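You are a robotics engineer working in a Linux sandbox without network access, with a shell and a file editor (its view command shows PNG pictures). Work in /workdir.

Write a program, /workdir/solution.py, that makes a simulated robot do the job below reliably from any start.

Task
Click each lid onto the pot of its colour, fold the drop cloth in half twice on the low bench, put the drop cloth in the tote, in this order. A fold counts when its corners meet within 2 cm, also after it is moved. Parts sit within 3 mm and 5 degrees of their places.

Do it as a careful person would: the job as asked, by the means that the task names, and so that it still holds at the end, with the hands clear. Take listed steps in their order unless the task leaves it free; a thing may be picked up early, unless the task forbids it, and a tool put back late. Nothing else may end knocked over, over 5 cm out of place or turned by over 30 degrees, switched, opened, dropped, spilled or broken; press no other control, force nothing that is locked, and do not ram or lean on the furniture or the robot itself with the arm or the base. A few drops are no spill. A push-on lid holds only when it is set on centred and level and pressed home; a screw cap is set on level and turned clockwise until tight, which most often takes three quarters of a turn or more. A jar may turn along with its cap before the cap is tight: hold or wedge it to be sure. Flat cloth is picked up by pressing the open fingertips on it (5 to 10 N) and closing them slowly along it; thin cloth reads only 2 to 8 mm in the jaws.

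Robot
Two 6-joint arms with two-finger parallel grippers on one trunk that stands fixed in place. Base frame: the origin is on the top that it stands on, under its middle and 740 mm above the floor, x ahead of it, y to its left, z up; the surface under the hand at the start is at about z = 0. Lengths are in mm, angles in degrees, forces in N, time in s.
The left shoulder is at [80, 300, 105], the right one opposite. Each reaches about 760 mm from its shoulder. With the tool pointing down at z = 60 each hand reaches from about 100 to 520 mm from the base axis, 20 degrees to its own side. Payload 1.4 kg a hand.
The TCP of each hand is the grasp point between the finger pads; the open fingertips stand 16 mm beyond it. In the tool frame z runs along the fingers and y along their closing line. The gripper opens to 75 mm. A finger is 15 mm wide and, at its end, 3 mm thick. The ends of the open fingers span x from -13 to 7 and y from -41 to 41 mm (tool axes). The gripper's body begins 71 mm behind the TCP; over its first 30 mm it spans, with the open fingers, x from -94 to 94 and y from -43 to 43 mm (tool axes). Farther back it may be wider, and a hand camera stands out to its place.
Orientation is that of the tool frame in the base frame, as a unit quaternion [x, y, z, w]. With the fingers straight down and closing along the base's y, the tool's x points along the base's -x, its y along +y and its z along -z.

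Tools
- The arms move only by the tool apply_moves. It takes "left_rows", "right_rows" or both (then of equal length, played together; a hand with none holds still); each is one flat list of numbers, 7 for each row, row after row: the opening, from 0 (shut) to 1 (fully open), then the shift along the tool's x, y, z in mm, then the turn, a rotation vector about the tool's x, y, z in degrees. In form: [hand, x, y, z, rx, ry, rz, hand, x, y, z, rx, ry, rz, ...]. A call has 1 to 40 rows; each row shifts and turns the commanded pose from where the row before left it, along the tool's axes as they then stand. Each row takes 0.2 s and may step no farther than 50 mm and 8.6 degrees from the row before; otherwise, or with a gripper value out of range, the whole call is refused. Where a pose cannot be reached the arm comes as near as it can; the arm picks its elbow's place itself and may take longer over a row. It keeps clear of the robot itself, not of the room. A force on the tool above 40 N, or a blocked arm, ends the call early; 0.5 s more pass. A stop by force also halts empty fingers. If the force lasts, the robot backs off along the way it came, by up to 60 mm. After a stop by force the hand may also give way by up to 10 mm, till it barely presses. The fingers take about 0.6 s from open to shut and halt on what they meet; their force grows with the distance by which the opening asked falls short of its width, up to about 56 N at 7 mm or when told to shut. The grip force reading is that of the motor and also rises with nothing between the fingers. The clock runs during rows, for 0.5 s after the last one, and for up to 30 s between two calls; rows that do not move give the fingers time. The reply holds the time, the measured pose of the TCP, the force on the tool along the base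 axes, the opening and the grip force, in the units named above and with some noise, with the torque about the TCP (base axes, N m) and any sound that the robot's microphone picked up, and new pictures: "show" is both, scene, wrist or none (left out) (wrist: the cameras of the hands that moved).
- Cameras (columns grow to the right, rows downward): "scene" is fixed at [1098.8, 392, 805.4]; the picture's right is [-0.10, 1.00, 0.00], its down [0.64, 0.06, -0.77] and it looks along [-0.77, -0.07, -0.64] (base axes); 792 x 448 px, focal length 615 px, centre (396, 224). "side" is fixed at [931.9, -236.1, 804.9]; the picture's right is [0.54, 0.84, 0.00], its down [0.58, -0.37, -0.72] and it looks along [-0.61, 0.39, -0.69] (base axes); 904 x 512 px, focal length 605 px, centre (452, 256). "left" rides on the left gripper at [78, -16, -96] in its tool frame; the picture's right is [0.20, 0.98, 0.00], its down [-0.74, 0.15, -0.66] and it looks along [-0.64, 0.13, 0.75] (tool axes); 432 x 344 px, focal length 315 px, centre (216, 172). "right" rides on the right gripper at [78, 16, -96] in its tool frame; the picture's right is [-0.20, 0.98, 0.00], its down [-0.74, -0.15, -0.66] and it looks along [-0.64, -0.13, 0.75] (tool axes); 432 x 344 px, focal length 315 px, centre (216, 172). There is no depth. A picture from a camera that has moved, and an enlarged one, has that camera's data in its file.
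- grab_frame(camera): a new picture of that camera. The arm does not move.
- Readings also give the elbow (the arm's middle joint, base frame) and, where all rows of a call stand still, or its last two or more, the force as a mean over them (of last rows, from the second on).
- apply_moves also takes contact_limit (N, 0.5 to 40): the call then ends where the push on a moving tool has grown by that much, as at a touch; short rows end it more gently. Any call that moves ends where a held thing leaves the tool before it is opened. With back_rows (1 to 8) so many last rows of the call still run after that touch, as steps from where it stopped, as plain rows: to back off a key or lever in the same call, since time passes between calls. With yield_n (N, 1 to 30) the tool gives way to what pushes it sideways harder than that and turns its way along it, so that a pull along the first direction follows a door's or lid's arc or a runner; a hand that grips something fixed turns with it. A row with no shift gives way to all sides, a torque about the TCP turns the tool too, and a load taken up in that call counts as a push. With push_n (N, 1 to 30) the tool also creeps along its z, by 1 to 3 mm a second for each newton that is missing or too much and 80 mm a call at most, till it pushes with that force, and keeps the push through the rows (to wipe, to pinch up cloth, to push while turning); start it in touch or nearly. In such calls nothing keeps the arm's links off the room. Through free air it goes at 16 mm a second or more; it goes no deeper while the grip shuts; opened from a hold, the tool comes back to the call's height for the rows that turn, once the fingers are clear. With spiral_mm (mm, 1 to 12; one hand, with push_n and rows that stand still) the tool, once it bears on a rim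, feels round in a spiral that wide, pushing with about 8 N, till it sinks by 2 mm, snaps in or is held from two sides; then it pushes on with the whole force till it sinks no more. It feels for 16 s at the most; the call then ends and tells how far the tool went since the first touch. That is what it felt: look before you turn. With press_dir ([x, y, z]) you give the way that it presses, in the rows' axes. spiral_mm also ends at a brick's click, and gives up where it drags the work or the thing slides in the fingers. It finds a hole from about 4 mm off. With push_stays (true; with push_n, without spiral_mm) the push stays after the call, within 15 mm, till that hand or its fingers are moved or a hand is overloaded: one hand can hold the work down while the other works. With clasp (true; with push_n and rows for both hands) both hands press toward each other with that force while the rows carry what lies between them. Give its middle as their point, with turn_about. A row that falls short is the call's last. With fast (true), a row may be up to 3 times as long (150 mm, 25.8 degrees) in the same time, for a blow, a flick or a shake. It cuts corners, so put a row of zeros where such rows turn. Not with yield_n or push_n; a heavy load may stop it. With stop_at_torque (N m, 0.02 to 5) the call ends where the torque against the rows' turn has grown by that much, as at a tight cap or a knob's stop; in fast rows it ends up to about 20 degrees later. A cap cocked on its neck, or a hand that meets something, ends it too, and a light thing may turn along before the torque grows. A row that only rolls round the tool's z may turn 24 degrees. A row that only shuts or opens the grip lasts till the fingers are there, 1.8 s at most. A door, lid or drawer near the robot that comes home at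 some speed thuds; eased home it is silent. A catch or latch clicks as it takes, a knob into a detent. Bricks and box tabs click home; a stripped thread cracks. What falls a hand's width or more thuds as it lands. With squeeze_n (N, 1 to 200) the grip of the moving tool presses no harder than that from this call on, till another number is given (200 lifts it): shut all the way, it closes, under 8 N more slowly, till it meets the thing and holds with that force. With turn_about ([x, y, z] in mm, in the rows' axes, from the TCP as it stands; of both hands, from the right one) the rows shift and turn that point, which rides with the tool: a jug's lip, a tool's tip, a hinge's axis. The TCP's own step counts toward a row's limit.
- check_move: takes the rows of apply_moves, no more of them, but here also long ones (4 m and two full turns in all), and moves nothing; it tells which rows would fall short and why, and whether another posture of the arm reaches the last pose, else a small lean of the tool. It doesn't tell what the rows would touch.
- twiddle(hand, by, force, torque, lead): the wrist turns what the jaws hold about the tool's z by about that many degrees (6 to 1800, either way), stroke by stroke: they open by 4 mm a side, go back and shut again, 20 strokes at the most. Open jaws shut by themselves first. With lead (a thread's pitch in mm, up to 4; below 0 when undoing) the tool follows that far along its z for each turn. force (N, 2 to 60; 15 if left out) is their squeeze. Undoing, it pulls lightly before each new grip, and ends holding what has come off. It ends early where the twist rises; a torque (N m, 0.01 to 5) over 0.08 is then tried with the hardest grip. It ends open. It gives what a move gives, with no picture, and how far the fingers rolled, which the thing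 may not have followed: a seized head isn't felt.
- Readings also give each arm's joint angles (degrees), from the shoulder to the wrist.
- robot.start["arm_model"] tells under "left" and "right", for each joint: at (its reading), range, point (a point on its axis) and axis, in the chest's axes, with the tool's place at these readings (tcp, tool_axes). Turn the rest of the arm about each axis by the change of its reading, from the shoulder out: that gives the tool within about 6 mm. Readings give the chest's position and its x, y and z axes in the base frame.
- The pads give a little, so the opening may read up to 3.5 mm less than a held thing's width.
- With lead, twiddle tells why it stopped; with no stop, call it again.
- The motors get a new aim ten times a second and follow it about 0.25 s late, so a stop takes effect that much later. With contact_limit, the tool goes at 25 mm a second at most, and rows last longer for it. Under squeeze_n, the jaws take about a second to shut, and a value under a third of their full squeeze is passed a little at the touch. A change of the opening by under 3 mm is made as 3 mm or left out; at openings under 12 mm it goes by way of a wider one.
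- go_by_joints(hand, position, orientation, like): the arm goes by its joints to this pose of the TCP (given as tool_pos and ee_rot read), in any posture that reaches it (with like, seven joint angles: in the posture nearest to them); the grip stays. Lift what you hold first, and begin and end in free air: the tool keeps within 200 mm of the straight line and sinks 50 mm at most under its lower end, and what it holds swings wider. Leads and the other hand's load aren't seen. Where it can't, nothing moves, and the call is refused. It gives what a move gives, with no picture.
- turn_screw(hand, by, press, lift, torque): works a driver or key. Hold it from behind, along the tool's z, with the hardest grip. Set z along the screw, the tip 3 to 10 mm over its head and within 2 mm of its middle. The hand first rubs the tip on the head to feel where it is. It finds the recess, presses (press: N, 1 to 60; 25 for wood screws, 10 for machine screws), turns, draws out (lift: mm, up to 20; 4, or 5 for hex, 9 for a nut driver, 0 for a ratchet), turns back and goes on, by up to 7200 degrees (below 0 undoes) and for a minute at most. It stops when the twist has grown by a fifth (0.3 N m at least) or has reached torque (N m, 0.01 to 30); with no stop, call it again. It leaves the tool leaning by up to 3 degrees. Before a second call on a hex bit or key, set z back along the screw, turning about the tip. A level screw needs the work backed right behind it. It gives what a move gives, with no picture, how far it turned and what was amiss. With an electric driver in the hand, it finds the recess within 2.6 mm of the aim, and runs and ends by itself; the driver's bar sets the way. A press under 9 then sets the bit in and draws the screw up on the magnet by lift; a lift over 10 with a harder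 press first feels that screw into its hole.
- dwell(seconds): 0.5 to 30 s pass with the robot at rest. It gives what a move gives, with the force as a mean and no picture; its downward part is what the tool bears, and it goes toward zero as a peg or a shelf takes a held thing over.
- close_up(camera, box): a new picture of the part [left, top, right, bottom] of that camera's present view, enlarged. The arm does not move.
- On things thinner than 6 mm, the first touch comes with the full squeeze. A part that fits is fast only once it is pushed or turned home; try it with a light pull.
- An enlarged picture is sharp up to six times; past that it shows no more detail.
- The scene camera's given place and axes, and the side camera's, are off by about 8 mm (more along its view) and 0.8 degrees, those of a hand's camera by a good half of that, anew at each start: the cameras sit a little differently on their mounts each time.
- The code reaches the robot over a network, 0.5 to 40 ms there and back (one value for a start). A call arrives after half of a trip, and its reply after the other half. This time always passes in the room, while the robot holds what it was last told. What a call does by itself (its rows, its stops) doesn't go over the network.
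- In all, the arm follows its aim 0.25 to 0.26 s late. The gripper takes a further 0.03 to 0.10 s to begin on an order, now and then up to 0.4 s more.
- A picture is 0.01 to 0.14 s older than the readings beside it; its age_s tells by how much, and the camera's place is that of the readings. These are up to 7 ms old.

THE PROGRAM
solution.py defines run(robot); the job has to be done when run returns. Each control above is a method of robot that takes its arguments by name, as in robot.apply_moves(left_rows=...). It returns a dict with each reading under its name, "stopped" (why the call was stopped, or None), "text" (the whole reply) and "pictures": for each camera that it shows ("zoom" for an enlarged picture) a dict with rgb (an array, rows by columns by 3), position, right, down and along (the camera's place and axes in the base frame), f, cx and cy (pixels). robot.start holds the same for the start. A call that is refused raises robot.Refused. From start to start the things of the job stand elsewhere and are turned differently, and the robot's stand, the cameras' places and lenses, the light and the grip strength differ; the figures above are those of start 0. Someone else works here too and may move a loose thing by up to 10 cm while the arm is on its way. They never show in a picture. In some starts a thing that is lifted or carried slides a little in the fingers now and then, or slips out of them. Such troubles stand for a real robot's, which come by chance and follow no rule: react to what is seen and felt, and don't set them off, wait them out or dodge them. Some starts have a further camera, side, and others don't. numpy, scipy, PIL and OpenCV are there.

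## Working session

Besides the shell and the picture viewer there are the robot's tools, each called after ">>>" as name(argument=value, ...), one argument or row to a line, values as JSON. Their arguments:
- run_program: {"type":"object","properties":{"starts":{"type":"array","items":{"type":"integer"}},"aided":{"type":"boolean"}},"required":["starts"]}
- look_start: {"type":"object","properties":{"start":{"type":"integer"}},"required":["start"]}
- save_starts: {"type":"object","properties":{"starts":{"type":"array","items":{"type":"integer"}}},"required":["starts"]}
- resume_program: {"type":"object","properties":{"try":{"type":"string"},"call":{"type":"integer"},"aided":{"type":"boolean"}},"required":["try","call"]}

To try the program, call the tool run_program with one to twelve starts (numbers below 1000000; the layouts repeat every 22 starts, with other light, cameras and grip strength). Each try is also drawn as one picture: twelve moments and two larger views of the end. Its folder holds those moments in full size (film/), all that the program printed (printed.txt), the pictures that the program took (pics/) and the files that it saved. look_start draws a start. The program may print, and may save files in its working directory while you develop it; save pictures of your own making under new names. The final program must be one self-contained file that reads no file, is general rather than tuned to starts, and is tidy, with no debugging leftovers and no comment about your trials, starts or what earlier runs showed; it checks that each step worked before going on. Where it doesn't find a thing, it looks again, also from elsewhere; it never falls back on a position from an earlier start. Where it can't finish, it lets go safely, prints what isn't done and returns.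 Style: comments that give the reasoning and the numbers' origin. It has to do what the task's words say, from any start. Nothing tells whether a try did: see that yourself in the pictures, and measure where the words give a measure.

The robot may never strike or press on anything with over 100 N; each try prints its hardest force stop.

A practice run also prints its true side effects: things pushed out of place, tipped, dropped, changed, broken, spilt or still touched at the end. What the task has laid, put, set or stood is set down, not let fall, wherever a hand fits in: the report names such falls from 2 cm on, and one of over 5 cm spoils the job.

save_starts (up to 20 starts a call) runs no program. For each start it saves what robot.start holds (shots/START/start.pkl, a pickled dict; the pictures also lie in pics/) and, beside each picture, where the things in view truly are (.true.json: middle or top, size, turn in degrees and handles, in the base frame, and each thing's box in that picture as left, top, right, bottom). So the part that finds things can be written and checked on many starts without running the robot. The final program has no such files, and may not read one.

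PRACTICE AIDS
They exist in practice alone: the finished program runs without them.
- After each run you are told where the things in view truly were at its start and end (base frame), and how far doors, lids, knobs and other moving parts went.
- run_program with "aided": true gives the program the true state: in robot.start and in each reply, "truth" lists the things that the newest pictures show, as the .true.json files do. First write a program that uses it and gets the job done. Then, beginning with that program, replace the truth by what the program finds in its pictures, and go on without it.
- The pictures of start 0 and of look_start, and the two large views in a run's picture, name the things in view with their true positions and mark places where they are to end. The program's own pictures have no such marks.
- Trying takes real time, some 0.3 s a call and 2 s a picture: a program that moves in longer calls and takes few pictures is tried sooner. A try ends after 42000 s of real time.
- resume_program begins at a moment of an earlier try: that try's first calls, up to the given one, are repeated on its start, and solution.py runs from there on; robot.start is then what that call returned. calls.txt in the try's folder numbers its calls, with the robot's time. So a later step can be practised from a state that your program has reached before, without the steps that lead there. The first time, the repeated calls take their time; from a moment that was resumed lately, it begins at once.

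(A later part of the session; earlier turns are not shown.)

```bash
cd /workdir && sed -n 150,400p src/d_survey.py; grep -n "def dip" -A28 src/e_lids.py; grep -h -E "pressed" runs/042_*/notes.txt | sed -E 's/.*pressed \[ *([-0-9.]+) +([-0-9.]+) +([-0-9.]+) *\] \[([^]]*)\].*/\3 \4/' | sort -n | awk '{printf "%s/%s ", $1, $4} END {print ""}' | tr -d ',' | cut -c1-2500
```

```text
        self.sightings = []

    @property
    def bodies(self):
        return [*self.pots.values(), *self.lids.values(), *self.capped.values(),
                *([self.tote] if self.tote else [])]

    # -- taking pictures ------------------------------------------------------

    def fixed_shots(self, points=None):
        """A picture from each fixed camera, enlarged to these points if any are given."""
        shots = []
        for name, wide in self.wide.items():
            if points is None:
                picture = self.robot.grab_frame(camera=name)["pictures"][name]
            else:
                wide.update()
                pixels = wide.pixel(points)
                low, high = np.maximum(pixels.min(0), 0), np.minimum(pixels.max(0), wide.size)
                if np.any(high - low < 20):
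                    continue
                box = [int(v) for v in (*low, *high)]
                picture = self.robot.close_up(camera=name, box=box)["pictures"]["zoom"]
            shots.append(FixedShot(picture, wide.errors, self.arms))
        return shots

    def hand_shot(self, arm):
        """A row at rest lets the arm settle, and gives picture and readings together."""
        self.take(self.robot.apply_moves(**{arm.name + "_rows": [arm.grip] + [0.0] * 6},
                                         show="wrist"))
        return HandShot(self.reply["pictures"][arm.name], arm, self.other(arm))

    def blocked(self, arm, q, points):
        """The share of the fixed cameras' lines of sight to the points that the arm cuts."""
        centres, radii = arm.bulk(q)
        centres, radii = centres[..., radii > 12, None, :], radii[radii > 12, None]
        cut = []
        for wide in self.wide.values():
            rays = unit(points - wide.place)
            miss = norm(np.cross(centres - wide.place, rays))
            cut.append((miss < radii + 20).any(-2).mean(-1))
        return np.mean(cut, 0)

    def park(self, points, arms=None):
        """Draws the arms in, out of the fixed cameras' way to these points."""
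        for arm in arms or self.arms:
            yaws, postures = grid(np.arange(0, 121, 15) * arm.side, np.arange(3))
            bends = np.array([[-32, 12, -10], [-12, -8, -10], [15, -20, -10]])[postures]
            q = arm.true_angles(np.c_[yaws, bends, 0 * yaws, 0 * yaws] * DEG)
            q = np.vstack([arm.q, q[self.is_free(arm, q)]])
            cost = self.blocked(arm, q, points) + 0.012 * norm(q - arm.q)
            cost += (arm.forward(q)[0][:, 2] < 135) | (q[:, 0] * arm.side < -5 * DEG)
            for k in np.argsort(cost)[:12]:
                if k == 0:
                    break
                path = self.route(arm, q[k])
                if path is not None and self.follow({arm: path}, 260):
                    break

    # -- calibration ----------------------------------------------------------

    def refit(self, rounds=3):
        unknowns = {u: None for s in self.sightings for u in (*s.shot.twists, *s.body.twists)}
        if unknowns:
            adjust(self.sightings, list(unknowns), rounds)

    def align(self, shot, reach, others=()):
        """Lays a new picture on the known things, from up to so many mm off. Gives the
        sightings that fit, and leaves the shot's own pose there."""
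        own = shot.play if isinstance(shot, HandShot) else shot.errors
        give, before = own.give, own.value.copy()
        if isinstance(shot, HandShot):
            own.give = np.full(6, max(reach / 25, 0.3) * DEG)
        if reach > 14:
            scale = min(shot.mm_per_pixel(body.place) for body in self.bodies)
            adjust(rough_shift(shot, self.bodies, min(reach / scale, 75)), [own])
        found = lock_on(shot, self.bodies, [own], min(reach, 14), others)
        own.give = give
        found = [s for s in found if s.share > 0.5]
        if sum(len(s.points) for s in found) < 25:
            own.value[:] = before
            shot.update()
            return []
        return found

    def discover(self, shots, around, span=260):
        """Adds the missing pots and lids that these pictures show."""
        for colour in [colour for colour in HUES if colour not in self.capped]:
            kinds = {kind: known for kind, known in ((Pot, self.pots), (Lid, self.lids))
                     if colour not in known}
            while kinds:
                body, sure = max((seek(shots, colour, kind, square_round(around, span, 5, z),
                                       self.bodies) for kind in kinds for z in kind.LEVELS),
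                                 key=lambda pair: pair[1] - 0.002 * abs(pair[0].place[2] - BOARD_TOP)
                                 if pair[0] else 0)
                if sure < 0.6:
                    break
                kinds.pop(type(body))[colour] = body

    def add_shot(self, shot, reach, around):
        found = self.align(shot, reach) if self.bodies else []
        if found or not self.pots:
            self.discover([shot], around)
            found = [s for s in match_all(shot, self.bodies, 3) if s.share > 0.5]
        self.sightings += found
        self.refit()
        return bool(found)

    def viewpoints(self, arm, targets, count):
        """Postures, as unlike each other as can be, whose camera looks at a target from
        free air. The fingers leave the picture's upper third free."""
        random = np.random.default_rng(len(self.sightings))
        q = random.uniform([-110, -25, -55, -60, -40, -100], [110, 70, 45, -6, 40, 100],
                           (30000, 6)) * DEG
        place, tool = arm.forward(q)
        shot = self.mounts[arm]
        eye = place + tool @ shot.mount[0]
        sight = tool @ (shot.ray(shot.size * [0.5, 0.24]) @ shot.tool)
        chosen = []
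        for target in targets:
            way = target - eye
            good = ((unit(way) * sight).sum(1) > np.cos(9 * DEG)) & (place[:, 2] < 300)
            good = np.flatnonzero(good & (way[:, 2] < -0.35 * norm(way)))
            good = good[np.argsort(norm(way[good]))][:250]
            good = good[self.is_free(arm, q[good], 30)]
            if len(good):
                chosen.append(q[good])
        result = [chosen[0][0]] if chosen else []
        for k in range(1, count if chosen else 0):
            options = chosen[k % len(chosen)]
            apart = norm((options[:, None] - np.array(result)) * [1, 2, 2, 2, 1.5, 0.8]).min(1)
            result.append(options[apart.argmax()])
        return result

    def calibrate(self, arm, board):
        targets = [board + 20 * UP] + ([self.tote.place + 30 * UP] if self.tote else [])
        targets.sort(key=lambda target: norm(target - arm.base))
        targets = [target for target in targets if norm(target - arm.base) < 1200]
        views = self.viewpoints(arm, targets, 10)
        shots = []
        while views:
            # The nearest target first, while the errors are still large; then the shortest way.
            q = views.pop(int(np.argmin([norm(v - arm.q) for v in views])) if shots else 0)
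            path = self.route(arm, q)
            if path is None or not self.follow({arm: path}, 260):
                continue
            shot = self.hand_shot(arm)
            if self.add_shot(shot, 70 if len(shots) < 2 else 35, board):
                shots.append(shot)
        if len(shots) < 4:
            raise Trouble(f"the {arm.name} hand's camera finds too little to calibrate on")
        self.sightings += sight_fingers(shots)
        arm.blur = 2.0

    def rematch(self, shots):
        """Matches the pictures anew, now that they fit together."""
        self.sightings = [s for s in self.sightings
                          if isinstance(s.body, Fingers) or s.shot not in shots]
        for shot in shots:
            self.sightings += [s for s in match_all(shot, self.bodies, 3) if s.share > 0.5]
        self.refit()

    def find_lids(self, shots):
        """One picture cannot tell a lid's height, so they are sought again in all together."""
        self.sightings = [s for s in self.sightings if s.body not in self.lids.values()]
        self.lids = {}
        near = sorted(shots, key=lambda shot: shot.mm_per_pixel(self.board))
        self.discover([shot for shot in near if shot.shows(self.board, -150)][:10], self.board, 320)
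        self.rematch(shots)
        for lid in self.lids.values():
            lid.settle()
        self.rematch(shots)
        self.things = self.bodies

    def survey(self):
        self.things = [Clutter]
        x, y = grid(np.arange(200, 651, 75), np.arange(-600, 851, 75))
        self.park(np.c_[x, y, 0 * x])
        shots = self.fixed_shots()
        board = densest(shots, ("red", "yellow", "green"), 110)
        tote = densest(shots, ("blue",), 90)
        self.park(np.vstack([square_round(board, 160, 40, 20), square_round(tote, 150, 100, 30)]))

        shots = self.fixed_shots(box_corners(board + 30 * UP, [260, 220, 30]))
        for shot in sorted(shots, key=lambda s: s.mm_per_pixel(board) / s.axes[2, 2] ** 2):
            self.add_shot(shot, 45, board)
        if self.pots:
            board = at_height(np.mean([body.place for body in self.bodies], 0), 0)
        self.board = board
        shots = self.fixed_shots(box_corners(tote + 30 * UP, [280, 260, 30]))
        found, sure = max((seek_tote(shot, tote) for shot in shots), key=lambda pair: pair[1],
                          default=(None, 0))
        if sure > 0.5:
            self.tote = found
            for shot in shots:
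                for reach in (20, 10, 4):
                    seen = match_all(shot, [found], reach)
                    adjust(self.sightings + seen, [found.pose, *self.cameras.values()], 2)
                self.sightings += seen

        for arm in sorted(self.arms, key=lambda arm: norm(arm.base - board)):
            self.calibrate(arm, board)
            self.park(square_round(board, 160, 40, 20), [arm])
        self.find_lids(list({s.shot: None for s in self.sightings}))
        if self.pots and self.lids:
            self.lid_side = unit(np.median([lid.place for lid in self.lids.values()], 0)
                                 - np.mean([pot.place for pot in self.pots.values()], 0))

    @property
    def board_pose(self):
        """The board's middle and yaw. The pots stand in a row along it, 36 mm off its middle,
        and the lids lie on the other side."""
        places = at_height([pot.place for pot in self.pots.values()] or [self.board], 0)
        if len(places) < len(HUES):
            return self.board, 0.0
        row = np.linalg.svd(places - places.mean(0))[2][0]
        across = np.cross(UP, row)
        return places.mean(0) + 36 * np.sign(across @ self.lid_side) * across, heading(row)

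    def look_again(self, arm):
        """Finds pots and loose lids anew, with the fixed cameras and from four sides with
        this arm's. What the older pictures told of the cameras and arms is kept."""
        self.things = [Clutter]
        self.park(square_round(self.board, 200, 40, 20))
        shots = self.fixed_shots(box_corners(self.board + 30 * UP, [320, 280, 30]))
        for q in self.viewpoints(arm, [self.board], 4):
            path = self.route(arm, q)
            if path is not None and self.follow({arm: path}, 260):
                shots.append(self.hand_shot(arm))
        self.pots = {}  # the old ones stay in the old pictures; the board may have shifted since
        for colour, lid in self.capped.items():
            self.capped[colour] = Lid(colour, lid.place, [20, 20, 1, DEG, DEG, 1e-4])
            trace(shots, self.capped[colour], [], 12)
        self.find_lids(shots)
127:    def dip(self, arm, depth):
128-        """Lowers the hand by the shoulder alone. That arc is nearly upright, and no other
129-        joint stirs in its friction."""
130-        step = depth / -arm.jacobian(arm.q, arm.tip)[2, 1]
131-        lead = np.sign(depth) * arm.friction(arm.q)[1]
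132-        aim = arm.aim + np.eye(6)[1] * (step + lead - arm.lead[1])
133-        arm.lead[1] = lead
134-        self.send({arm: np.linspace(arm.aim, aim, 6)[1:]})
135-
136-    def set_lid_on(self, arm, held, pot, yaw):
137-        """Centres the lid just above the rim and lets it down, till it drops over the rim."""
138-        for _ in range(5):
139-            for _ in range(6):
140-                shift = self.off_pot(arm, held, pot) + 3.5 * UP
141-                tilt = norm(held.axes[:2, 2])
142-                if tilt > 3.2 * DEG or norm(shift) > 7:
143-                    self.straight(arm, *held.level_at(held.place + shift + UP, yaw), speed=30)
144-                elif norm(shift[:2]) > 0.9 or abs(shift[2]) > 2.5:
145-                    self.settle(arm, arm.tip + shift * [1, 1, abs(shift[2]) > 1.5], 0.6)
146-                else:
147-                    break
148-            self.dip(arm, 3.5 - shift[2] + SINK + 6)
149-            if self.off_pot(arm, held, pot)[2] > SINK / 2:
150-                return
151-            self.dip(arm, -SINK - 7)
152-        raise Trouble(f"the {held.colour} lid does not go over the rim")
153-
154-    def press_home(self, arm, most):
155-        """Presses ever harder till the snap is heard."""
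-6.9/7.3 -6./6.7 -6./5.6 -5.9/8.6 -5.6/10.0 -5.6/7.6 -5.3/6.0 -5.2/6.5 -4.9/7.2 -4.9/6.6 -4.9/6.0 -4.9/6.7 -4.7/3.7 -4.6/8.3 -4.6/6.1 -4.5/6.6 -4.5/6.5 -4.4/10.8 -4.2/7.7 -4.1/7.6 -4.1/4.8 -4.1/9.2 -4./7.6 -3.9/6.5 -3.8/7.6 -3.6/6.1 -3.4/9.1 -3.4/6.2 -3.3/7.3 -3.2/6.8 -3.2/8.6 -3.2/8.3 -3./4.6 -3./8.3 -3./7.4 -2.9/5.5 -2.9/7.7 -2.9/7.2 -2.8/5.1 -2.8/8.4 -2.6/8.1 -2.6/8.7 -2.5/6.5 -2.5/8.6 -2.4/7.8 -2.4/8.8 -2.3/6.6 -1.7/9.2 -1.7/8.1 -1.7/7.6 -1.6/8.7 -1.5/7.1 -1.4/7.4 -1.4/7.6 -1.4/9.4 -1.1/11.0 -1.1/7.5 -1.1/8.4 -1.1/7.8 -1./8.0 -0.9/9.5 -0.9/9.4 -0.8/8.0 -0.8/5.5 -0.7/11.0 -0.7/8.2 -0.7/9.3 -0.7/9.3 -0.6/8.0 -0.5/11.9 -0.5/9.5 -0.4/8.1 -0.3/7.9 -0.3/8.0 -0.1/9.8 -0./9.6 0./8.2 0.1/9.5 0.1/6.6 0.2/9.0 0.2/10.5 0.2/8.9 0.2/10.7 0.5/10.3 0.5/11.5 0.5/8.2 0.6/7.8 0.6/6.5 0.6/9.2 0.8/9.8 0.8/10.4 0.9/8.5 1./11.4 1./9.7 1./9.3 1.1/9.7 1.1/8.3 1.1/9.5 1.1/10.8 1.1/9.4 1.2/9.4 1.3/7.2 1.3/8.2 1.3/6.0 1.3/8.3 1.3/11.4 1.4/7.4 1.4/11.6 1.5/8.7 1.5/13.9 1.6/9.0 1.8/9.3 1.8/7.4 1.8/10.9 1.9/11.9 1.9/11.3 2.2/11.6 2.6/10.0 2.6/10.9 2.7/8.5 2.9/9.8 3.1/9.4 3.1/12.8 3.3/8.2 3.8/1.3 4.1/6.6 4.4/12.6 4.4/13.2 5.7/14.2 9.7/25.9 9.9/26.2 10.4/24.1 
```

```bash
cd /workdir && python3 - <<'EOF'
from sub import *
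sub('b_motion.py','def follow(self, paths, speed=180.0, rest=0):','def follow(self, paths, speed=180.0, rest=0, ease=(2, 3)):')
sub('b_motion.py','''the TCP in mm/s, easing in and out. Each joint's aim leads by its friction."""''','''the TCP in mm/s, easing in and out over so many rows. Each joint's aim leads by its
        friction."""''')
sub('b_motion.py','''        count = int(cost[-1] + 2.5)
        pace = np.minimum(1, np.minimum(np.arange(1, count + 1) / 2, np.arange(count, 0, -1) / 3))
''','''        rows = np.arange(1, int(cost[-1] + sum(ease) / 2) + 1)
        pace = np.minimum(1, np.minimum(rows / ease[0], rows[::-1] / ease[1]))
''')
sub('f_hands.py','def carry(self, ways, wishes=None, speed=150.0, rest=0):','def carry(self, ways, wishes=None, speed=150.0, rest=0, ease=(2, 3)):')
sub('f_hands.py','if not self.follow(paths, speed, rest):','if not self.follow(paths, speed, rest, ease):')
sub('f_hands.py','''        cost += np.abs(lean - 8) / 8 + np.abs(off) / 5 + 4 * back
''','''        cost += np.abs(lean - 8) / 8 + np.abs(off) / 5 + 4 * back
        cost += shortfall(self.room_for_fingers(places[:, None], tools, opening), 25, 10) / 3
''')
sub('f_hands.py','''    def strain_aloft(self''','''    def room_for_fingers(self, places, tools, opening):
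        return np.minimum(*(self.room(places + side * (opening / 2 + 4) * tools[..., 1])
                            for side in (-1, 1)))

    def strain_aloft(self''')
sub('f_hands.py','''        # Under squeeze_n the jaws''','''        # The press reads 14 N at most. More means that a finger stands on something.
        if self.reply[arm.name + "_force"][2] > 18:
            self.bear(arm, 0 * UP, rest, 2)
            return False
        # Under squeeze_n the jaws''')
sub('f_hands.py','''        note('shut', arm.tip - place, arm.opening, arm.squeeze)''','''        note('shut', arm.tip - place, arm.opening, arm.squeeze)
        return arm.opening >= 0.6  # empty jaws read 0, a single layer about 1.5 mm''')
sub('h_spread.py','''        self.squeeze_on(arm, corner.place + inset * along(corner.inward), tool)
        arm.hold = Hold(arm, corner)
        if arm.opening < 0.6:  # empty jaws read 0, a single layer about 1.5 mm
            self.let_go([arm])
        return arm.hold is not None''','''        place = corner.place + inset * along(corner.inward)
        if self.room_for_fingers(place, tool, arm.opening) > 8 and self.squeeze_on(arm, place, tool):
            arm.hold = Hold(arm, corner)
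        else:
            self.let_go([arm])
        return arm.hold is not None''')
EOF
sh mk.sh <<'EOF'
def zoom(m,text):
    c=truth_corners(m);P=c[np.argsort(c[:,2])]
    P=np.array([p for p in P if min(norm(p-a.tip) for a in m.arms)>70] or P)
    for s in m.fixed_shots(np.vstack([box_corners(p,[110,110,60]) for p in P])): keep(m,s,text)
    c=truth_corners(m);note('##',text,'t=%.0f'%m.reply['clock'],c.astype(int).tolist(),[a.tip.astype(int).tolist() for a in m.arms])
def peek1(m,text):
    m.robot.grab_frame(camera='scene');c=truth_corners(m);note('#',text,'t=%.2f'%m.reply['clock'],c.astype(int).tolist(),[a.tip.astype(int).tolist() for a in m.arms])
def main(robot):
    m=Folder(robot);m.survey();save(m)
    far,near=m.far,m.near
    for k in range(3):
        try:
            if not (far.hold or near.hold): m.take_any_end()
            least=np.clip(m.take_tail(near if near.hold else far) - 130, 230, 450);break
        except Trouble as t:
            note('TROUBLE',t);m.regroup()
    else: return
    span=m.stretch(least);see(m,'span %d'%span);save(m,'two')
    holds={far:SHORT*np.array([-np.sin(35*DEG),np.cos(35*DEG)])}
    holds[near]=holds[far]+max(span-25,230)*V(1,0)
    f=m.plan_flap(near,holds)
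    top={a:f(-55,holds[a][0],0) for a in holds}
    def go(stops,**k): m.carry({a:[top[a]+x*along(f.yaw)+z*UP for x,z in stops] for a in holds},**k)
    variants=[('1:1',[(150,-150)],130),('1.6',[(250,-150)],150),('2.5',[(190,-75),(265,-150)],180),('drag',[(150,-150),(240,-150)],130),('fast',[(250,-150)],240)]
    for i,(name,way,speed) in enumerate(variants):
        if i:
            go([(180,480)],speed=220);m.shake(along(0.0))
        go([(0,420)],speed=200,rest=4,ease=(5,6))
        peek1(m,'hang')
        if i==0:
            for j in range(3): m.wait(far,1);peek1(m,'swing')
        c=truth_corners(m);h=np.clip(420-c[:,2].min(),150,385)
        go([(0,h+30)],speed=120,rest=2,ease=(3,3))
        go([(x,max(h+30+z,95)) for x,z in way],speed=speed,rest=1)
        m.robot.grab_frame(camera='scene')
        zoom(m,'laid %s h%d'%(name,h))
EOF
```

```text
(no output)
```

>>> run_program(
  starts=[0,1,2,5,9,13,14,15,19,26],
  aided=true,
)

```text
start 0: the program ran to its end; ended at 268 s after 152 calls; force stops 0; side effects: drop cloth is still touched; picture: runs/043_start0/film.png
truly, at the start (base frame, mm): pot lid middle [405.0, -89.0, 19.0], turned 90.0 degrees; pot lid middle [483.0, -112.0, 19.0], turned 87.0 degrees; pot lid middle [245.0, -89.0, 19.0], turned 90.0 degrees; pot lid middle [325.0, -89.0, 19.0], turned 90.0 degrees; drop cloth middle [383.0, 276.0, 29.0], its own corners [[292.0, 377.0, 1.0], [366.0, 292.0, 1.0], [316.0, 182.0, 6.0], [492.0, 251.0, 2.0]], 16% lying open; low bench top [200.0, 330.0, 0.0], turned 90.0 degrees; tote top [348.0, 734.0, 4.0], turned 92.0 degrees; paint pot board middle [365.0, -35.0, 9.0], turned 90.0 degrees; paint pot strip middle [365.0, 1.0, 33.0], turned 90.0 degrees
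truly, at the end (base frame, mm): pot lid middle [405.0, -89.0, 19.0], turned 90.0 degrees; pot lid middle [483.0, -112.0, 19.0], turned 87.0 degrees; pot lid middle [245.0, -89.0, 19.0], turned 90.0 degrees; pot lid middle [325.0, -89.0, 19.0], turned 90.0 degrees; drop cloth middle [525.0, 156.0, 93.0], its own corners [[577.0, 343.0, 134.0], [426.0, 334.0, 1.0], [452.0, -34.0, 159.0], [437.0, 12.0, 18.0]], 28% lying open; low bench top [200.0, 330.0, 0.0], turned 90.0 degrees; tote top [348.0, 734.0, 4.0], turned 92.0 degrees; paint pot strip middle [365.0, 1.0, 33.0], turned 90.0 degrees; paint pot board middle [365.0, -35.0, 9.0], turned 90.0 degrees
saved state after own call 39
saved two after own call 103

start 1: the program ran to its end; ended at 282 s after 155 calls; force stops 0; side effects: drop cloth is still touched; picture: runs/043_start1/film.png
truly, at the start (base frame, mm): pot lid middle [505.0, -539.0, 19.0], turned 90.0 degrees; pot lid middle [585.0, -539.0, 19.0], turned 90.0 degrees; pot lid middle [345.0, -539.0, 19.0], turned 90.0 degrees; pot lid middle [425.0, -539.0, 19.0], turned 90.0 degrees; drop cloth middle [443.0, -222.0, 27.0], its own corners [[358.0, -126.0, 1.0], [416.0, -224.0, 1.0], [367.0, -324.0, 6.0], [522.0, -225.0, 1.0]], 15% lying open; low bench top [300.0, -120.0, 0.0], turned 90.0 degrees; tote top [486.0, 257.0, 4.0], turned 76.0 degrees; tote middle [486.0, 257.0, 30.0], turned 76.0 degrees; paint pot board middle [465.0, -485.0, 9.0], turned 90.0 degrees; paint pot strip middle [465.0, -449.0, 33.0], turned 90.0 degrees
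truly, at the end (base frame, mm): pot lid middle [505.0, -539.0, 19.0], turned 90.0 degrees; pot lid middle [585.0, -539.0, 19.0], turned 90.0 degrees; pot lid middle [345.0, -539.0, 19.0], turned 90.0 degrees; pot lid middle [425.0, -539.0, 19.0], turned 90.0 degrees; drop cloth middle [554.0, -28.0, 52.0], its own corners [[539.0, 56.0, 44.0], [385.0, 71.0, 3.0], [629.0, -242.0, 131.0], [453.0, -80.0, 1.0]], 28% lying open; low bench top [300.0, -120.0, 0.0], turned 90.0 degrees; tote top [486.0, 257.0, 4.0], turned 76.0 degrees; tote middle [486.0, 257.0, 30.0], turned 76.0 degrees; paint pot strip middle [465.0, -449.0, 33.0], turned 90.0 degrees; paint pot board middle [465.0, -485.0, 9.0], turned 90.0 degrees
saved state after own call 47
saved two after own call 106

start 2: the program ran to its end; ended at 298 s after 159 calls; force stops 0; side effects: drop cloth is still touched; picture: runs/043_start2/film.png
truly, at the start (base frame, mm): pot lid middle [505.0, -539.0, 19.0], turned 90.0 degrees; pot lid middle [614.0, -525.0, 19.0], turned -45.0 degrees; pot lid middle [347.0, -519.0, 19.0], turned 86.0 degrees; pot lid middle [425.0, -539.0, 19.0], turned 90.0 degrees; drop cloth middle [401.0, -169.0, 26.0], its own corners [[345.0, -44.0, 2.0], [397.0, -141.0, 1.0], [317.0, -244.0, 9.0], [424.0, -229.0, 49.0]], 16% lying open; low bench top [300.0, -120.0, 0.0], turned 90.0 degrees; tote top [467.0, 241.0, 4.0], turned 88.0 degrees; tote middle [467.0, 241.0, 30.0], turned 88.0 degrees; paint pot board middle [465.0, -485.0, 9.0], turned 90.0 degrees; paint pot strip middle [465.0, -449.0, 33.0], turned 90.0 degrees; small spray bottle middle [-240.0, -700.0, 272.0], turned -90.0 degrees
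truly, at the end (base frame, mm): pot lid middle [505.0, -539.0, 19.0], turned 90.0 degrees; pot lid middle [614.0, -525.0, 19.0], turned -45.0 degrees; pot lid middle [347.0, -519.0, 19.0], turned 86.0 degrees; pot lid middle [425.0, -539.0, 19.0], turned 90.0 degrees; drop cloth middle [563.0, -92.0, 81.0], its own corners [[609.0, -201.0, 80.0], [561.0, -261.0, 4.0], [357.0, 141.0, 101.0], [471.0, -154.0, 3.0]], 24% lying open; low bench top [300.0, -120.0, 0.0], turned 90.0 degrees; tote top [467.0, 241.0, 4.0], turned 88.0 degrees; tote middle [467.0, 241.0, 30.0], turned 88.0 degrees; paint pot strip middle [465.0, -449.0, 33.0], turned 90.0 degrees; paint pot board middle [465.0, -485.0, 9.0], turned 90.0 degrees
saved state after own call 49
saved two after own call 110

start 5: the program ran to its end; ended at 282 s after 153 calls; force stops 0; side effects: drop cloth is still touched; picture: runs/043_start5/film.png
truly, at the start (base frame, mm): pot lid middle [505.0, -539.0, 19.0], turned 90.0 degrees; pot lid middle [586.0, -557.0, 19.0], turned 135.0 degrees; pot lid middle [345.0, -539.0, 19.0], turned 90.0 degrees; pot lid middle [421.0, -521.0, 19.0], turned -107.0 degrees; drop cloth middle [438.0, -233.0, 30.0], its own corners [[352.0, -122.0, 1.0], [426.0, -219.0, 1.0], [387.0, -317.0, 6.0], [508.0, -224.0, 25.0]], 15% lying open; low bench top [300.0, -120.0, 0.0], turned 90.0 degrees; tote top [507.0, 243.0, 4.0], turned 88.0 degrees; tote middle [507.0, 243.0, 30.0], turned 88.0 degrees; paint pot board middle [465.0, -485.0, 9.0], turned 90.0 degrees; paint pot strip middle [465.0, -449.0, 33.0], turned 90.0 degrees
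truly, at the end (base frame, mm): pot lid middle [505.0, -539.0, 19.0], turned 90.0 degrees; pot lid middle [586.0, -557.0, 19.0], turned 135.0 degrees; pot lid middle [345.0, -539.0, 19.0], turned 90.0 degrees; pot lid middle [421.0, -521.0, 19.0], turned -107.0 degrees; drop cloth middle [542.0, -11.0, 112.0], its own corners [[458.0, 138.0, 187.0], [373.0, -40.0, 1.0], [624.0, -164.0, 226.0], [623.0, -103.0, 7.0]], 25% lying open; low bench top [300.0, -120.0, 0.0], turned 90.0 degrees; tote top [507.0, 243.0, 4.0], turned 88.0 degrees; tote middle [507.0, 243.0, 30.0], turned 88.0 degrees; paint pot strip middle [465.0, -449.0, 33.0], turned 90.0 degrees; paint pot board middle [465.0, -485.0, 9.0], turned 90.0 degrees
saved state after own call 49
saved two after own call 104

start 9: the program ran to its end; ended at 292 s after 163 calls; force stops 0; side effects: drop cloth is still touched; picture: runs/043_start9/film.png
truly, at the start (base frame, mm): pot lid middle [405.0, -89.0, 19.0], turned 90.0 degrees; pot lid middle [485.0, -89.0, 19.0], turned 90.0 degrees; pot lid middle [245.0, -89.0, 19.0], turned 90.0 degrees; pot lid middle [325.0, -89.0, 19.0], turned 90.0 degrees; drop cloth middle [347.0, 281.0, 31.0], its own corners [[258.0, 375.0, 1.0], [332.0, 285.0, 1.0], [293.0, 169.0, 6.0], [442.0, 280.0, 37.0]], 15% lying open; low bench top [200.0, 330.0, 0.0], turned 90.0 degrees; tote top [365.0, 694.0, 4.0], turned 95.0 degrees; paint pot board middle [365.0, -35.0, 9.0], turned 90.0 degrees; paint pot strip middle [365.0, 1.0, 33.0], turned 90.0 degrees; tote middle [365.0, 694.0, 30.0], turned 95.0 degrees
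truly, at the end (base frame, mm): pot lid middle [405.0, -89.0, 19.0], turned 90.0 degrees; pot lid middle [485.0, -89.0, 19.0], turned 90.0 degrees; pot lid middle [245.0, -89.0, 19.0], turned 90.0 degrees; pot lid middle [325.0, -89.0, 19.0], turned 90.0 degrees; drop cloth middle [555.0, 234.0, 85.0], its own corners [[539.0, 341.0, 85.0], [518.0, 358.0, 4.0], [415.0, -29.0, 101.0], [462.0, 273.0, 1.0]], 20% lying open; low bench top [200.0, 330.0, 0.0], turned 90.0 degrees; tote top [365.0, 694.0, 4.0], turned 95.0 degrees; paint pot strip middle [365.0, 1.0, 33.0], turned 90.0 degrees; paint pot board middle [365.0, -35.0, 9.0], turned 90.0 degrees; tote middle [365.0, 694.0, 30.0], turned 95.0 degrees
saved state after own call 50
saved two after own call 114

start 13: the program ran to its end; ended at 296 s after 164 calls; force stops 0; side effects: drop cloth is still touched; picture: runs/043_start13/film.png
truly, at the start (base frame, mm): pot lid middle [435.0, -168.0, 19.0], turned -4.0 degrees; pot lid middle [526.0, -158.0, 19.0], turned -113.0 degrees; pot lid middle [280.0, -159.0, 19.0], turned -70.0 degrees; pot lid middle [361.0, -164.0, 19.0], turned 7.0 degrees; drop cloth middle [388.0, 228.0, 28.0], its own corners [[331.0, 364.0, 1.0], [370.0, 240.0, 1.0], [302.0, 141.0, 24.0], [496.0, 209.0, 1.0]], 16% lying open; low bench top [250.0, 280.0, 0.0], turned 90.0 degrees; tote top [460.0, 671.0, 4.0], turned 97.0 degrees; paint pot board middle [415.0, -85.0, 9.0], turned 90.0 degrees; paint pot strip middle [415.0, -49.0, 33.0], turned 90.0 degrees; tote middle [460.0, 671.0, 30.0], turned 97.0 degrees
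truly, at the end (base frame, mm): pot lid middle [435.0, -168.0, 19.0], turned -4.0 degrees; pot lid middle [526.0, -158.0, 19.0], turned -113.0 degrees; pot lid middle [280.0, -159.0, 19.0], turned -70.0 degrees; pot lid middle [361.0, -164.0, 19.0], turned 7.0 degrees; drop cloth middle [497.0, 239.0, 79.0], its own corners [[556.0, 388.0, 144.0], [487.0, 351.0, 1.0], [392.0, -33.0, 151.0], [351.0, 239.0, 1.0]], 21% lying open; low bench top [250.0, 280.0, 0.0], turned 90.0 degrees; tote top [460.0, 671.0, 4.0], turned 97.0 degrees; paint pot strip middle [415.0, -49.0, 33.0], turned 90.0 degrees; paint pot board middle [415.0, -85.0, 9.0], turned 90.0 degrees; tote middle [460.0, 671.0, 30.0], turned 97.0 degrees
saved state after own call 50
saved two after own call 115

start 14: the program ran to its end; ended at 290 s after 154 calls; force stops 0; side effects: drop cloth is still touched; picture: runs/043_start14/film.png
truly, at the start (base frame, mm): pot lid middle [505.0, -539.0, 19.0], turned 90.0 degrees; pot lid middle [606.0, -557.0, 17.0], turned -102.0 degrees; pot lid middle [336.0, -526.0, 19.0], turned 15.0 degrees; pot lid middle [433.0, -523.0, 19.0], turned -173.0 degrees; drop cloth middle [376.0, -151.0, 23.0], its own corners [[318.0, -49.0, 7.0], [354.0, -150.0, 1.0], [272.0, -235.0, 1.0], [443.0, -167.0, 43.0]], 15% lying open; low bench top [300.0, -120.0, 0.0], turned 90.0 degrees; tote top [470.0, 280.0, 4.0], turned 91.0 degrees; tote middle [470.0, 280.0, 30.0], turned 91.0 degrees; paint pot board middle [465.0, -485.0, 9.0], turned 90.0 degrees; paint pot strip middle [465.0, -449.0, 33.0], turned 90.0 degrees
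truly, at the end (base frame, mm): pot lid middle [505.0, -539.0, 19.0], turned 90.0 degrees; pot lid middle [606.0, -557.0, 17.0], turned -102.0 degrees; pot lid middle [336.0, -526.0, 19.0], turned 15.0 degrees; pot lid middle [433.0, -523.0, 19.0], turned -173.0 degrees; drop cloth middle [472.0, -13.0, 39.0], its own corners [[370.0, 174.0, 75.0], [378.0, 157.0, 110.0], [580.0, -180.0, 45.0], [417.0, -206.0, 1.0]], 32% lying open; low bench top [300.0, -120.0, 0.0], turned 90.0 degrees; tote top [470.0, 280.0, 4.0], turned 91.0 degrees; tote middle [470.0, 280.0, 30.0], turned 91.0 degrees; paint pot strip middle [465.0, -449.0, 33.0], turned 90.0 degrees; paint pot board middle [465.0, -485.0, 9.0], turned 90.0 degrees
saved state after own call 49
saved two after own call 105

start 15: the program ran to its end; ended at 271 s after 154 calls; force stops 0; side effects: drop cloth is still touched; picture: runs/043_start15/film.png
truly, at the start (base frame, mm): pot lid middle [405.0, -89.0, 19.0], turned 90.0 degrees; pot lid middle [485.0, -89.0, 19.0], turned 90.0 degrees; pot lid middle [227.0, -71.0, 19.0], turned 104.0 degrees; pot lid middle [307.0, -112.0, 19.0], turned -93.0 degrees; drop cloth middle [413.0, 250.0, 28.0], its own corners [[326.0, 339.0, 1.0], [392.0, 256.0, 1.0], [340.0, 167.0, 1.0], [493.0, 242.0, 14.0]], 15% lying open; low bench top [200.0, 330.0, 0.0], turned 90.0 degrees; tote top [416.0, 680.0, 4.0], turned 79.0 degrees; paint pot board middle [365.0, -35.0, 9.0], turned 90.0 degrees; paint pot strip middle [365.0, 1.0, 33.0], turned 90.0 degrees; tote middle [416.0, 680.0, 30.0], turned 79.0 degrees
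truly, at the end (base frame, mm): pot lid middle [405.0, -89.0, 19.0], turned 90.0 degrees; pot lid middle [485.0, -89.0, 19.0], turned 90.0 degrees; pot lid middle [227.0, -71.0, 19.0], turned 104.0 degrees; pot lid middle [307.0, -112.0, 19.0], turned -93.0 degrees; drop cloth middle [494.0, 277.0, 57.0], its own corners [[447.0, 4.0, 138.0], [318.0, 223.0, 8.0], [522.0, 504.0, 125.0], [433.0, 420.0, 18.0]], 33% lying open; low bench top [200.0, 330.0, 0.0], turned 90.0 degrees; tote top [416.0, 680.0, 4.0], turned 79.0 degrees; paint pot strip middle [365.0, 1.0, 33.0], turned 90.0 degrees; paint pot board middle [365.0, -35.0, 9.0], turned 90.0 degrees; tote middle [416.0, 680.0, 30.0], turned 79.0 degrees
saved state after own call 48
saved two after own call 105

start 19: the program ran to its end; ended at 296 s after 158 calls; force stops 0; side effects: drop cloth is still touched; picture: runs/043_start19/film.png
truly, at the start (base frame, mm): pot lid middle [409.0, -248.0, 19.0], turned 120.0 degrees; pot lid middle [485.0, -239.0, 19.0], turned 90.0 degrees; pot lid middle [245.0, -239.0, 19.0], turned 90.0 degrees; pot lid middle [320.0, -264.0, 19.0], turned -15.0 degrees; drop cloth middle [352.0, 167.0, 27.0], its own corners [[292.0, 277.0, 1.0], [335.0, 172.0, 1.0], [292.0, 75.0, 1.0], [402.0, 119.0, 53.0]], 15% lying open; low bench top [200.0, 180.0, 0.0], turned 90.0 degrees; tote top [400.0, 551.0, 4.0], turned 109.0 degrees; paint pot board middle [365.0, -185.0, 9.0], turned 90.0 degrees; paint pot strip middle [365.0, -149.0, 33.0], turned 90.0 degrees; tote middle [400.0, 551.0, 30.0], turned 109.0 degrees
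truly, at the end (base frame, mm): pot lid middle [409.0, -248.0, 19.0], turned 120.0 degrees; pot lid middle [485.0, -239.0, 19.0], turned 90.0 degrees; pot lid middle [245.0, -239.0, 19.0], turned 90.0 degrees; pot lid middle [320.0, -264.0, 19.0], turned -15.0 degrees; drop cloth middle [533.0, 110.0, 82.0], its own corners [[622.0, 264.0, 145.0], [448.0, 258.0, 1.0], [384.0, -142.0, 133.0], [421.0, 126.0, 1.0]], 27% lying open; low bench top [200.0, 180.0, 0.0], turned 90.0 degrees; tote top [400.0, 551.0, 4.0], turned 109.0 degrees; paint pot strip middle [365.0, -149.0, 33.0], turned 90.0 degrees; paint pot board middle [365.0, -185.0, 9.0], turned 90.0 degrees; tote middle [400.0, 551.0, 30.0], turned 109.0 degrees
saved state after own call 48
saved two after own call 109

start 26: the program ran to its end; ended at 279 s after 153 calls; force stops 0; side effects: drop cloth is still touched; picture: runs/043_start26/film.png
truly, at the start (base frame, mm): pot lid middle [443.0, -173.0, 19.0], turned 68.0 degrees; pot lid middle [553.0, -191.0, 19.0], turned 103.0 degrees; pot lid middle [295.0, -189.0, 19.0], turned 90.0 degrees; pot lid middle [365.0, -215.0, 19.0], turned -74.0 degrees; drop cloth middle [460.0, 177.0, 26.0], its own corners [[374.0, 268.0, 1.0], [449.0, 180.0, 1.0], [391.0, 42.0, 1.0], [525.0, 179.0, 1.0]], 17% lying open; low bench top [250.0, 230.0, 0.0], turned 90.0 degrees; tote top [398.0, 597.0, 4.0], turned 105.0 degrees; paint pot board middle [415.0, -135.0, 9.0], turned 90.0 degrees; paint pot strip middle [415.0, -99.0, 33.0], turned 90.0 degrees; tote middle [398.0, 597.0, 30.0], turned 105.0 degrees
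truly, at the end (base frame, mm): pot lid middle [443.0, -173.0, 19.0], turned 68.0 degrees; pot lid middle [553.0, -191.0, 19.0], turned 103.0 degrees; pot lid middle [295.0, -189.0, 19.0], turned 90.0 degrees; pot lid middle [365.0, -215.0, 19.0], turned -74.0 degrees; drop cloth middle [475.0, 173.0, 58.0], its own corners [[376.0, -106.0, 145.0], [283.0, 146.0, 1.0], [582.0, 419.0, 150.0], [391.0, 298.0, 5.0]], 37% lying open; low bench top [250.0, 230.0, 0.0], turned 90.0 degrees; tote top [398.0, 597.0, 4.0], turned 105.0 degrees; paint pot strip middle [415.0, -99.0, 33.0], turned 90.0 degrees; paint pot board middle [415.0, -135.0, 9.0], turned 90.0 degrees; tote middle [398.0, 597.0, 30.0], turned 105.0 degrees
saved state after own call 49
saved two after own call 104
```

```bash
cd /workdir && sh dev/nt.sh 043 '## span|# hang|# swing|TROUBLE' 200 | head -70; cd dev; python3 ks.py 043 'laid.* F' 10 190 | tail -1; python3 - <<'EOF'
from kept import *
import collections
S=[s for s in shots('043') if s.tag.startswith('laid')]
print(collections.Counter((s.name.split(':')[0],tuple(s.size)) for s in S if 1).most_common(3), len(S))
EOF
```

```text
== 043_start0
103: ## span 434 t=191 [[389, 359, 523], [234, 281, 363], [377, -35, 540], [393, 10, 429]] sides [236 389 120 361] [('l', 0, 20, 3.3, 'N'), ('r', 2, 12, 3.6, 'r')]
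105: # hang t=196.30 [[349, 424, 392], [354, 374, 156], [215, 59, 422], [194, 95, 298]] [[351, 425, 415], [218, 48, 416]]
107: # swing t=197.10 [[349, 424, 392], [357, 372, 156], [215, 59, 422], [191, 96, 298]] [[351, 426, 415], [218, 48, 416]]
109: # swing t=197.80 [[349, 424, 392], [358, 372, 156], [215, 59, 422], [192, 95, 298]] [[351, 426, 415], [218, 48, 416]]
111: # swing t=198.60 [[349, 424, 392], [358, 372, 156], [215, 59, 422], [191, 96, 298]] [[351, 426, 415], [218, 48, 416]]
120: # hang t=214.70 [[352, 422, 392], [362, 360, 159], [213, 55, 429], [189, 94, 302]] [[353, 424, 416], [217, 43, 422]]
129: # hang t=230.80 [[352, 425, 392], [360, 366, 154], [214, 55, 424], [206, 87, 288]] [[353, 427, 415], [217, 43, 417]]
138: # hang t=246.60 [[355, 425, 392], [360, 372, 151], [214, 62, 420], [207, 91, 283]] [[355, 427, 414], [218, 50, 413]]
147: # hang t=262.70 [[354, 424, 392], [361, 371, 150], [216, 59, 419], [204, 91, 284]] [[354, 425, 415], [218, 47, 412]]
== 043_start1
106: ## span 400 t=203 [[398, -7, 515], [377, 44, 355], [361, -323, 537], [481, -101, 396]] sides [169 409 289 172] [('l', 0, 53, 3.0, 'r'), ('r', 2, 25, 2.3, 'r')]
108: # hang t=208.00 [[281, -24, 373], [262, 30, 226], [388, -325, 436], [334, -122, 240]] [[272, 24, 417], [406, -326, 415]]
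110: # swing t=208.80 [[281, -24, 373], [263, 30, 226], [388, -325, 436], [333, -122, 240]] [[272, 24, 416], [406, -326, 415]]
112: # swing t=209.60 [[281, -24, 373], [263, 31, 226], [388, -325, 436], [333, -122, 240]] [[272, 24, 416], [406, -326, 415]]
114: # swing t=210.40 [[281, -24, 373], [263, 31, 225], [388, -325, 436], [334, -122, 240]] [[272, 24, 416], [406, -326, 415]]
123: # hang t=226.80 [[293, -33, 377], [261, 29, 224], [384, -325, 437], [334, -123, 237]] [[272, 26, 415], [401, -325, 416]]
132: # hang t=243.40 [[291, -32, 371], [263, 27, 222], [382, -325, 439], [326, -128, 233]] [[276, 26, 413], [400, -325, 419]]
141: # hang t=259.60 [[294, -38, 378], [269, 33, 223], [383, -323, 435], [320, -127, 230]] [[276, 26, 414], [400, -324, 414]]
150: # hang t=276.30 [[291, -36, 377], [261, 27, 222], [385, -325, 439], [333, -127, 231]] [[275, 27, 413], [402, -326, 418]]
== 043_start13
115: ## span 461 t=219 [[390, 422, 515], [420, 342, 344], [365, -7, 527], [405, 178, 293]] sides [191 397 300 330] [('l', 0, 5, 1.9, 'r'), ('r', 2, 19, 2.2, 'N')]
117: # hang t=224.20 [[321, 472, 417], [360, 399, 233], [165, 50, 410], [266, 261, 166]] [[325, 475, 418], [177, 68, 414]]
119: # swing t=225.00 [[321, 472, 417], [362, 398, 233], [165, 50, 410], [268, 260, 166]] [[325, 475, 418], [177, 68, 414]]
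121: # swing t=225.80 [[321, 472, 417], [361, 399, 233], [165, 50, 410], [268, 260, 166]] [[325, 475, 418], [177, 68, 414]]
123: # swing t=226.50 [[321, 472, 417], [361, 399, 233], [165, 50, 410], [268, 260, 166]] [[325, 475, 418], [177, 68, 414]]
132: # hang t=242.40 [[320, 472, 414], [359, 391, 233], [166, 51, 408], [272, 255, 159]] [[324, 474, 414], [178, 69, 412]]
141: # hang t=258.40 [[317, 469, 415], [354, 391, 236], [167, 51, 412], [267, 253, 160]] [[321, 472, 416], [178, 69, 416]]
150: # hang t=274.30 [[318, 470, 415], [356, 389, 238], [166, 50, 413], [267, 252, 162]] [[322, 473, 416], [177, 68, 417]]
159: # hang t=290.90 [[319, 470, 414], [357, 378, 235], [166, 50, 413], [267, 251, 160]] [[323, 473, 414], [178, 67, 417]]
== 043_start14
105: ## span 424 t=208 [[404, 23, 516], [371, 37, 530], [398, -325, 539], [468, -281, 382]] sides [ 38 363 177 338] [('l', 1, 19, 3.1, 'N'), ('r', 2, 28, 2.4, 'r')]
107: # hang t=213.30 [[174, 30, 381], [156, 46, 411], [381, -298, 410], [352, -270, 235]] [[169, 28, 415], [366, -319, 418]]
109: # swing t=214.10 [[174, 30, 381], [156, 46, 411], [381, -298, 410], [352, -270, 235]] [[169, 28, 415], [366, -319, 418]]
111: # swing t=214.90 [[174, 30, 381], [156, 46, 411], [381, -298, 410], [352, -270, 235]] [[169, 28, 415], [366, -319, 418]]
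113: # swing t=215.70 [[174, 30, 381], [156, 46, 411], [381, -298, 410], [352, -270, 235]] [[169, 28, 415], [366, -319, 418]]
122: # hang t=232.70 [[177, 29, 377], [158, 46, 407], [387, -298, 407], [365, -268, 234]] [[171, 28, 411], [366, -315, 419]]
131: # hang t=249.50 [[179, 30, 382], [159, 47, 412], [383, -295, 403], [365, -261, 233]] [[172, 29, 415], [363, -315, 417]]
140: # hang t=266.20 [[179, 31, 384], [157, 48, 413], [383, -293, 404], [359, -260, 231]] [[170, 31, 417], [365, -313, 415]]
149: # hang t=283.80 [[178, 32, 383], [157, 48, 413], [381, -294, 406], [359, -263, 234]] [[169, 31, 416], [364, -314, 418]]
== 043_start15
105: ## span 534 t=193 [[358, -53, 550], [322, 133, 321], [396, 452, 489], [435, 339, 348]] sides [297 368 184 447] [('l', 2, 14, 2.4, 'r'), ('r', 0, 29, 3.3, 'N')]
107: # hang t=198.50 [[192, 33, 430], [250, 239, 180], [289, 531, 398], [329, 446, 236]] [[296, 538, 411], [204, 47, 414]]
109: # swing t=199.20 [[192, 33, 430], [253, 238, 180], [289, 531, 398], [328, 447, 235]] [[296, 538, 411], [204, 47, 414]]
111: # swing t=199.90 [[192, 33, 430], [254, 238, 180], [289, 531, 398], [328, 447, 235]] [[296, 538, 411], [204, 47, 414]]
113: # swing t=200.60 [[192, 33, 430], [254, 237, 180], [289, 531, 398], [328, 447, 235]] [[296, 538, 411], [204, 47, 414]]
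122: # hang t=216.50 [[194, 35, 429], [245, 240, 178], [285, 530, 400], [329, 451, 237]] [[292, 538, 413], [206, 47, 413]]
131: # hang t=232.60 [[197, 35, 432], [242, 241, 183], [287, 530, 402], [334, 449, 241]] [[293, 538, 415], [208, 46, 417]]
140: # hang t=248.80 [[197, 35, 437], [248, 234, 183], [288, 529, 404], [330, 450, 242]] [[294, 538, 416], [208, 46, 421]]
149: # hang t=265.30 [[193, 32, 440], [245, 208, 173], [282, 541, 407], [303, 442, 229]] [[294, 540, 417], [203, 41, 425]]
== 043_start19
109: ## span 502 t=217 [[379, 422, 552], [260, 311, 356], [378, -36, 553], [295, 172, 357]] sides [254 416 297 327] [('l', 0, 13, 3.0, 'N'), ('r', 2, 8, 2.6, 'N')]
111: # hang t=222.60 [[401, 390, 427], [346, 293, 168], [168, -16, 415], [289, 185, 210]] [[407, 393, 413], [170, -18, 413]]
113: # swing t=223.40 [[401, 390, 427], [349, 291, 168], [168, -16, 415], [290, 184, 210]] [[407, 393, 413], [170, -18, 413]]
115: # swing t=224.20 [[401, 390, 427], [354, 288, 167], [168, -16, 415], [293, 182, 210]] [[407, 393, 413], [170, -18, 413]]
117: # swing t=225.00 [[401, 390, 427], [351, 290, 167], [168, -16, 415], [290, 184, 210]] [[407, 393, 413], [170, -18, 413]]
126: # hang t=241.10 [[399, 388, 438], [356, 299, 177], [170, -16, 418], [281, 195, 214]] [[405, 390, 424], [173, -18, 415]]
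135: # hang t=257.70 [[398, 388, 438], [358, 300, 175], [170, -17, 417], [285, 190, 211]] [[403, 389, 424], [172, -19, 414]]
144: # hang t=274.10 [[402, 386, 431], [364, 291, 166], [168, -15, 416], [282, 189, 206]] [[406, 387, 416], [171, -18, 413]]
153: # hang t=290.80 [[401, 390, 434], [368, 294, 168], [168, -12, 416], [284, 193, 210]] [[405, 392, 419], [171, -15, 413]]
== 043_start2
110: ## span 457 t=216 [[372, -424, 483], [353, -391, 339], [383, -5, 536], [328, -267, 352]] sides [148 434 324 209] [('l', 2, 5, 1.7, 'N'), ('r', 0, 38, 4.1, 'r')]
112: # hang t=221.40 [[423, -351, 393], [447, -324, 236], [168, -12, 415], [369, -228, 242]] [[170, -20, 418], [444, -347, 423]]
114: # swing t=222.20 [[423, -351, 393], [449, -322, 236], [167, -12, 415], [369, -228, 242]] [[170, -20, 418], [445, -347, 422]]
116: # swing t=223.00 [[423, -351, 393], [448, -322, 236], [167, -12, 415], [369, -228, 242]] [[170, -20, 418], [445, -347, 422]]
118: # swing t=223.80 [[423, -351, 392], [448, -322, 236], [167, -12, 415], [369, -228, 242]] [[170, -20, 418], [445, -347, 422]]
127: # hang t=240.90 [[421, -353, 391], [455, -331, 235], [168, -11, 412], [362, -236, 239]] [[171, -19, 415], [442, -347, 422]]
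136: # hang t=257.70 [[420, -354, 389], [455, -334, 233], [168, -13, 409], [359, -235, 229]] [[171, -21, 411], [441, -345, 418]]
145: # hang t=274.70 [[422, -355, 395], [456, -336, 240], [168, -12, 409], [361, -234, 233]] [[171, -19, 411], [442, -346, 424]]
154: # hang t=291.80 [[423, -355, 394], [457, -331, 237], [169, -11, 412], [360, -230, 232]] [[171, -19, 414], [442, -346, 423]]
100
[(('043/0', (np.int64(792), np.int64(448))), 5), (('043/0', (np.int64(904), np.int64(512))), 5), (('043/1', (np.int64(792), np.int64(448))), 5)] 100
```

```bash
cd /workdir/dev && cat > ly.py <<'EOF'
"""ly.py RUN regex cols: top-down charts of the fixed shots round the low corners, best camera"""
from kept import *
import re,collections
cols=int(sys.argv[3]);W=1900//cols;half=float(sys.argv[4]) if len(sys.argv)>4 else 130
G=collections.OrderedDict()
for s in shots(sys.argv[1]):
    t='%s %s'%(s.name,s.tag)
    if s.hand or s.corners is None or not re.search(sys.argv[2],t): continue
    G.setdefault((s.name.split(':')[0],s.tag,tuple(s.corners[:,2]<25),s.call//3),[]).append(s)
ims=[];last=None
for key,ss in G.items():
    if last and last[0]==key[0] and last[1]==key[1]: ss=prev+ss;ims.pop()
    last,prev=key,ss
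    c=ss[-1].corners;low=c[c[:,2]<25] if (c[:,2]<25).any() else c[[c[:,2].argmin()]]
    ctr=low.mean(0);ctr[2]=0
    xs=np.linspace(half*.75,-half*.75,int(W*.75));ys=np.linspace(half,-half,W)
    P=ctr+np.stack([*np.meshgrid(xs,ys,indexing='ij'),np.zeros((len(xs),len(ys)))],-1)
    def vis(s): return np.mean([s.sees(p+np.array([[0,0,0],[15,0,0],[-15,0,0],[0,15,0],[0,-15,0]])).mean() for p in low])-0.1*s.axes[2,2]
    s=max(ss,key=vis);u=s.pixel(P).astype(np.float32)
    im=cv2.remap(s.rgb,u[...,0],u[...,1],cv2.INTER_AREA)
    for p in low: cv2.circle(im,(int((half-(p-ctr)[1])/2/half*W),int((half*.75-(p-ctr)[0])/2/half*W)),3,(255,0,0),1)
    ims.append(label(im,s.name[4:]+' '+s.tag))
print(len(ims));sheet(ims,cols,'/workdir/view/a.png')
EOF
python3 ly.py 043 'laid' 5 170
```

```text
50
```

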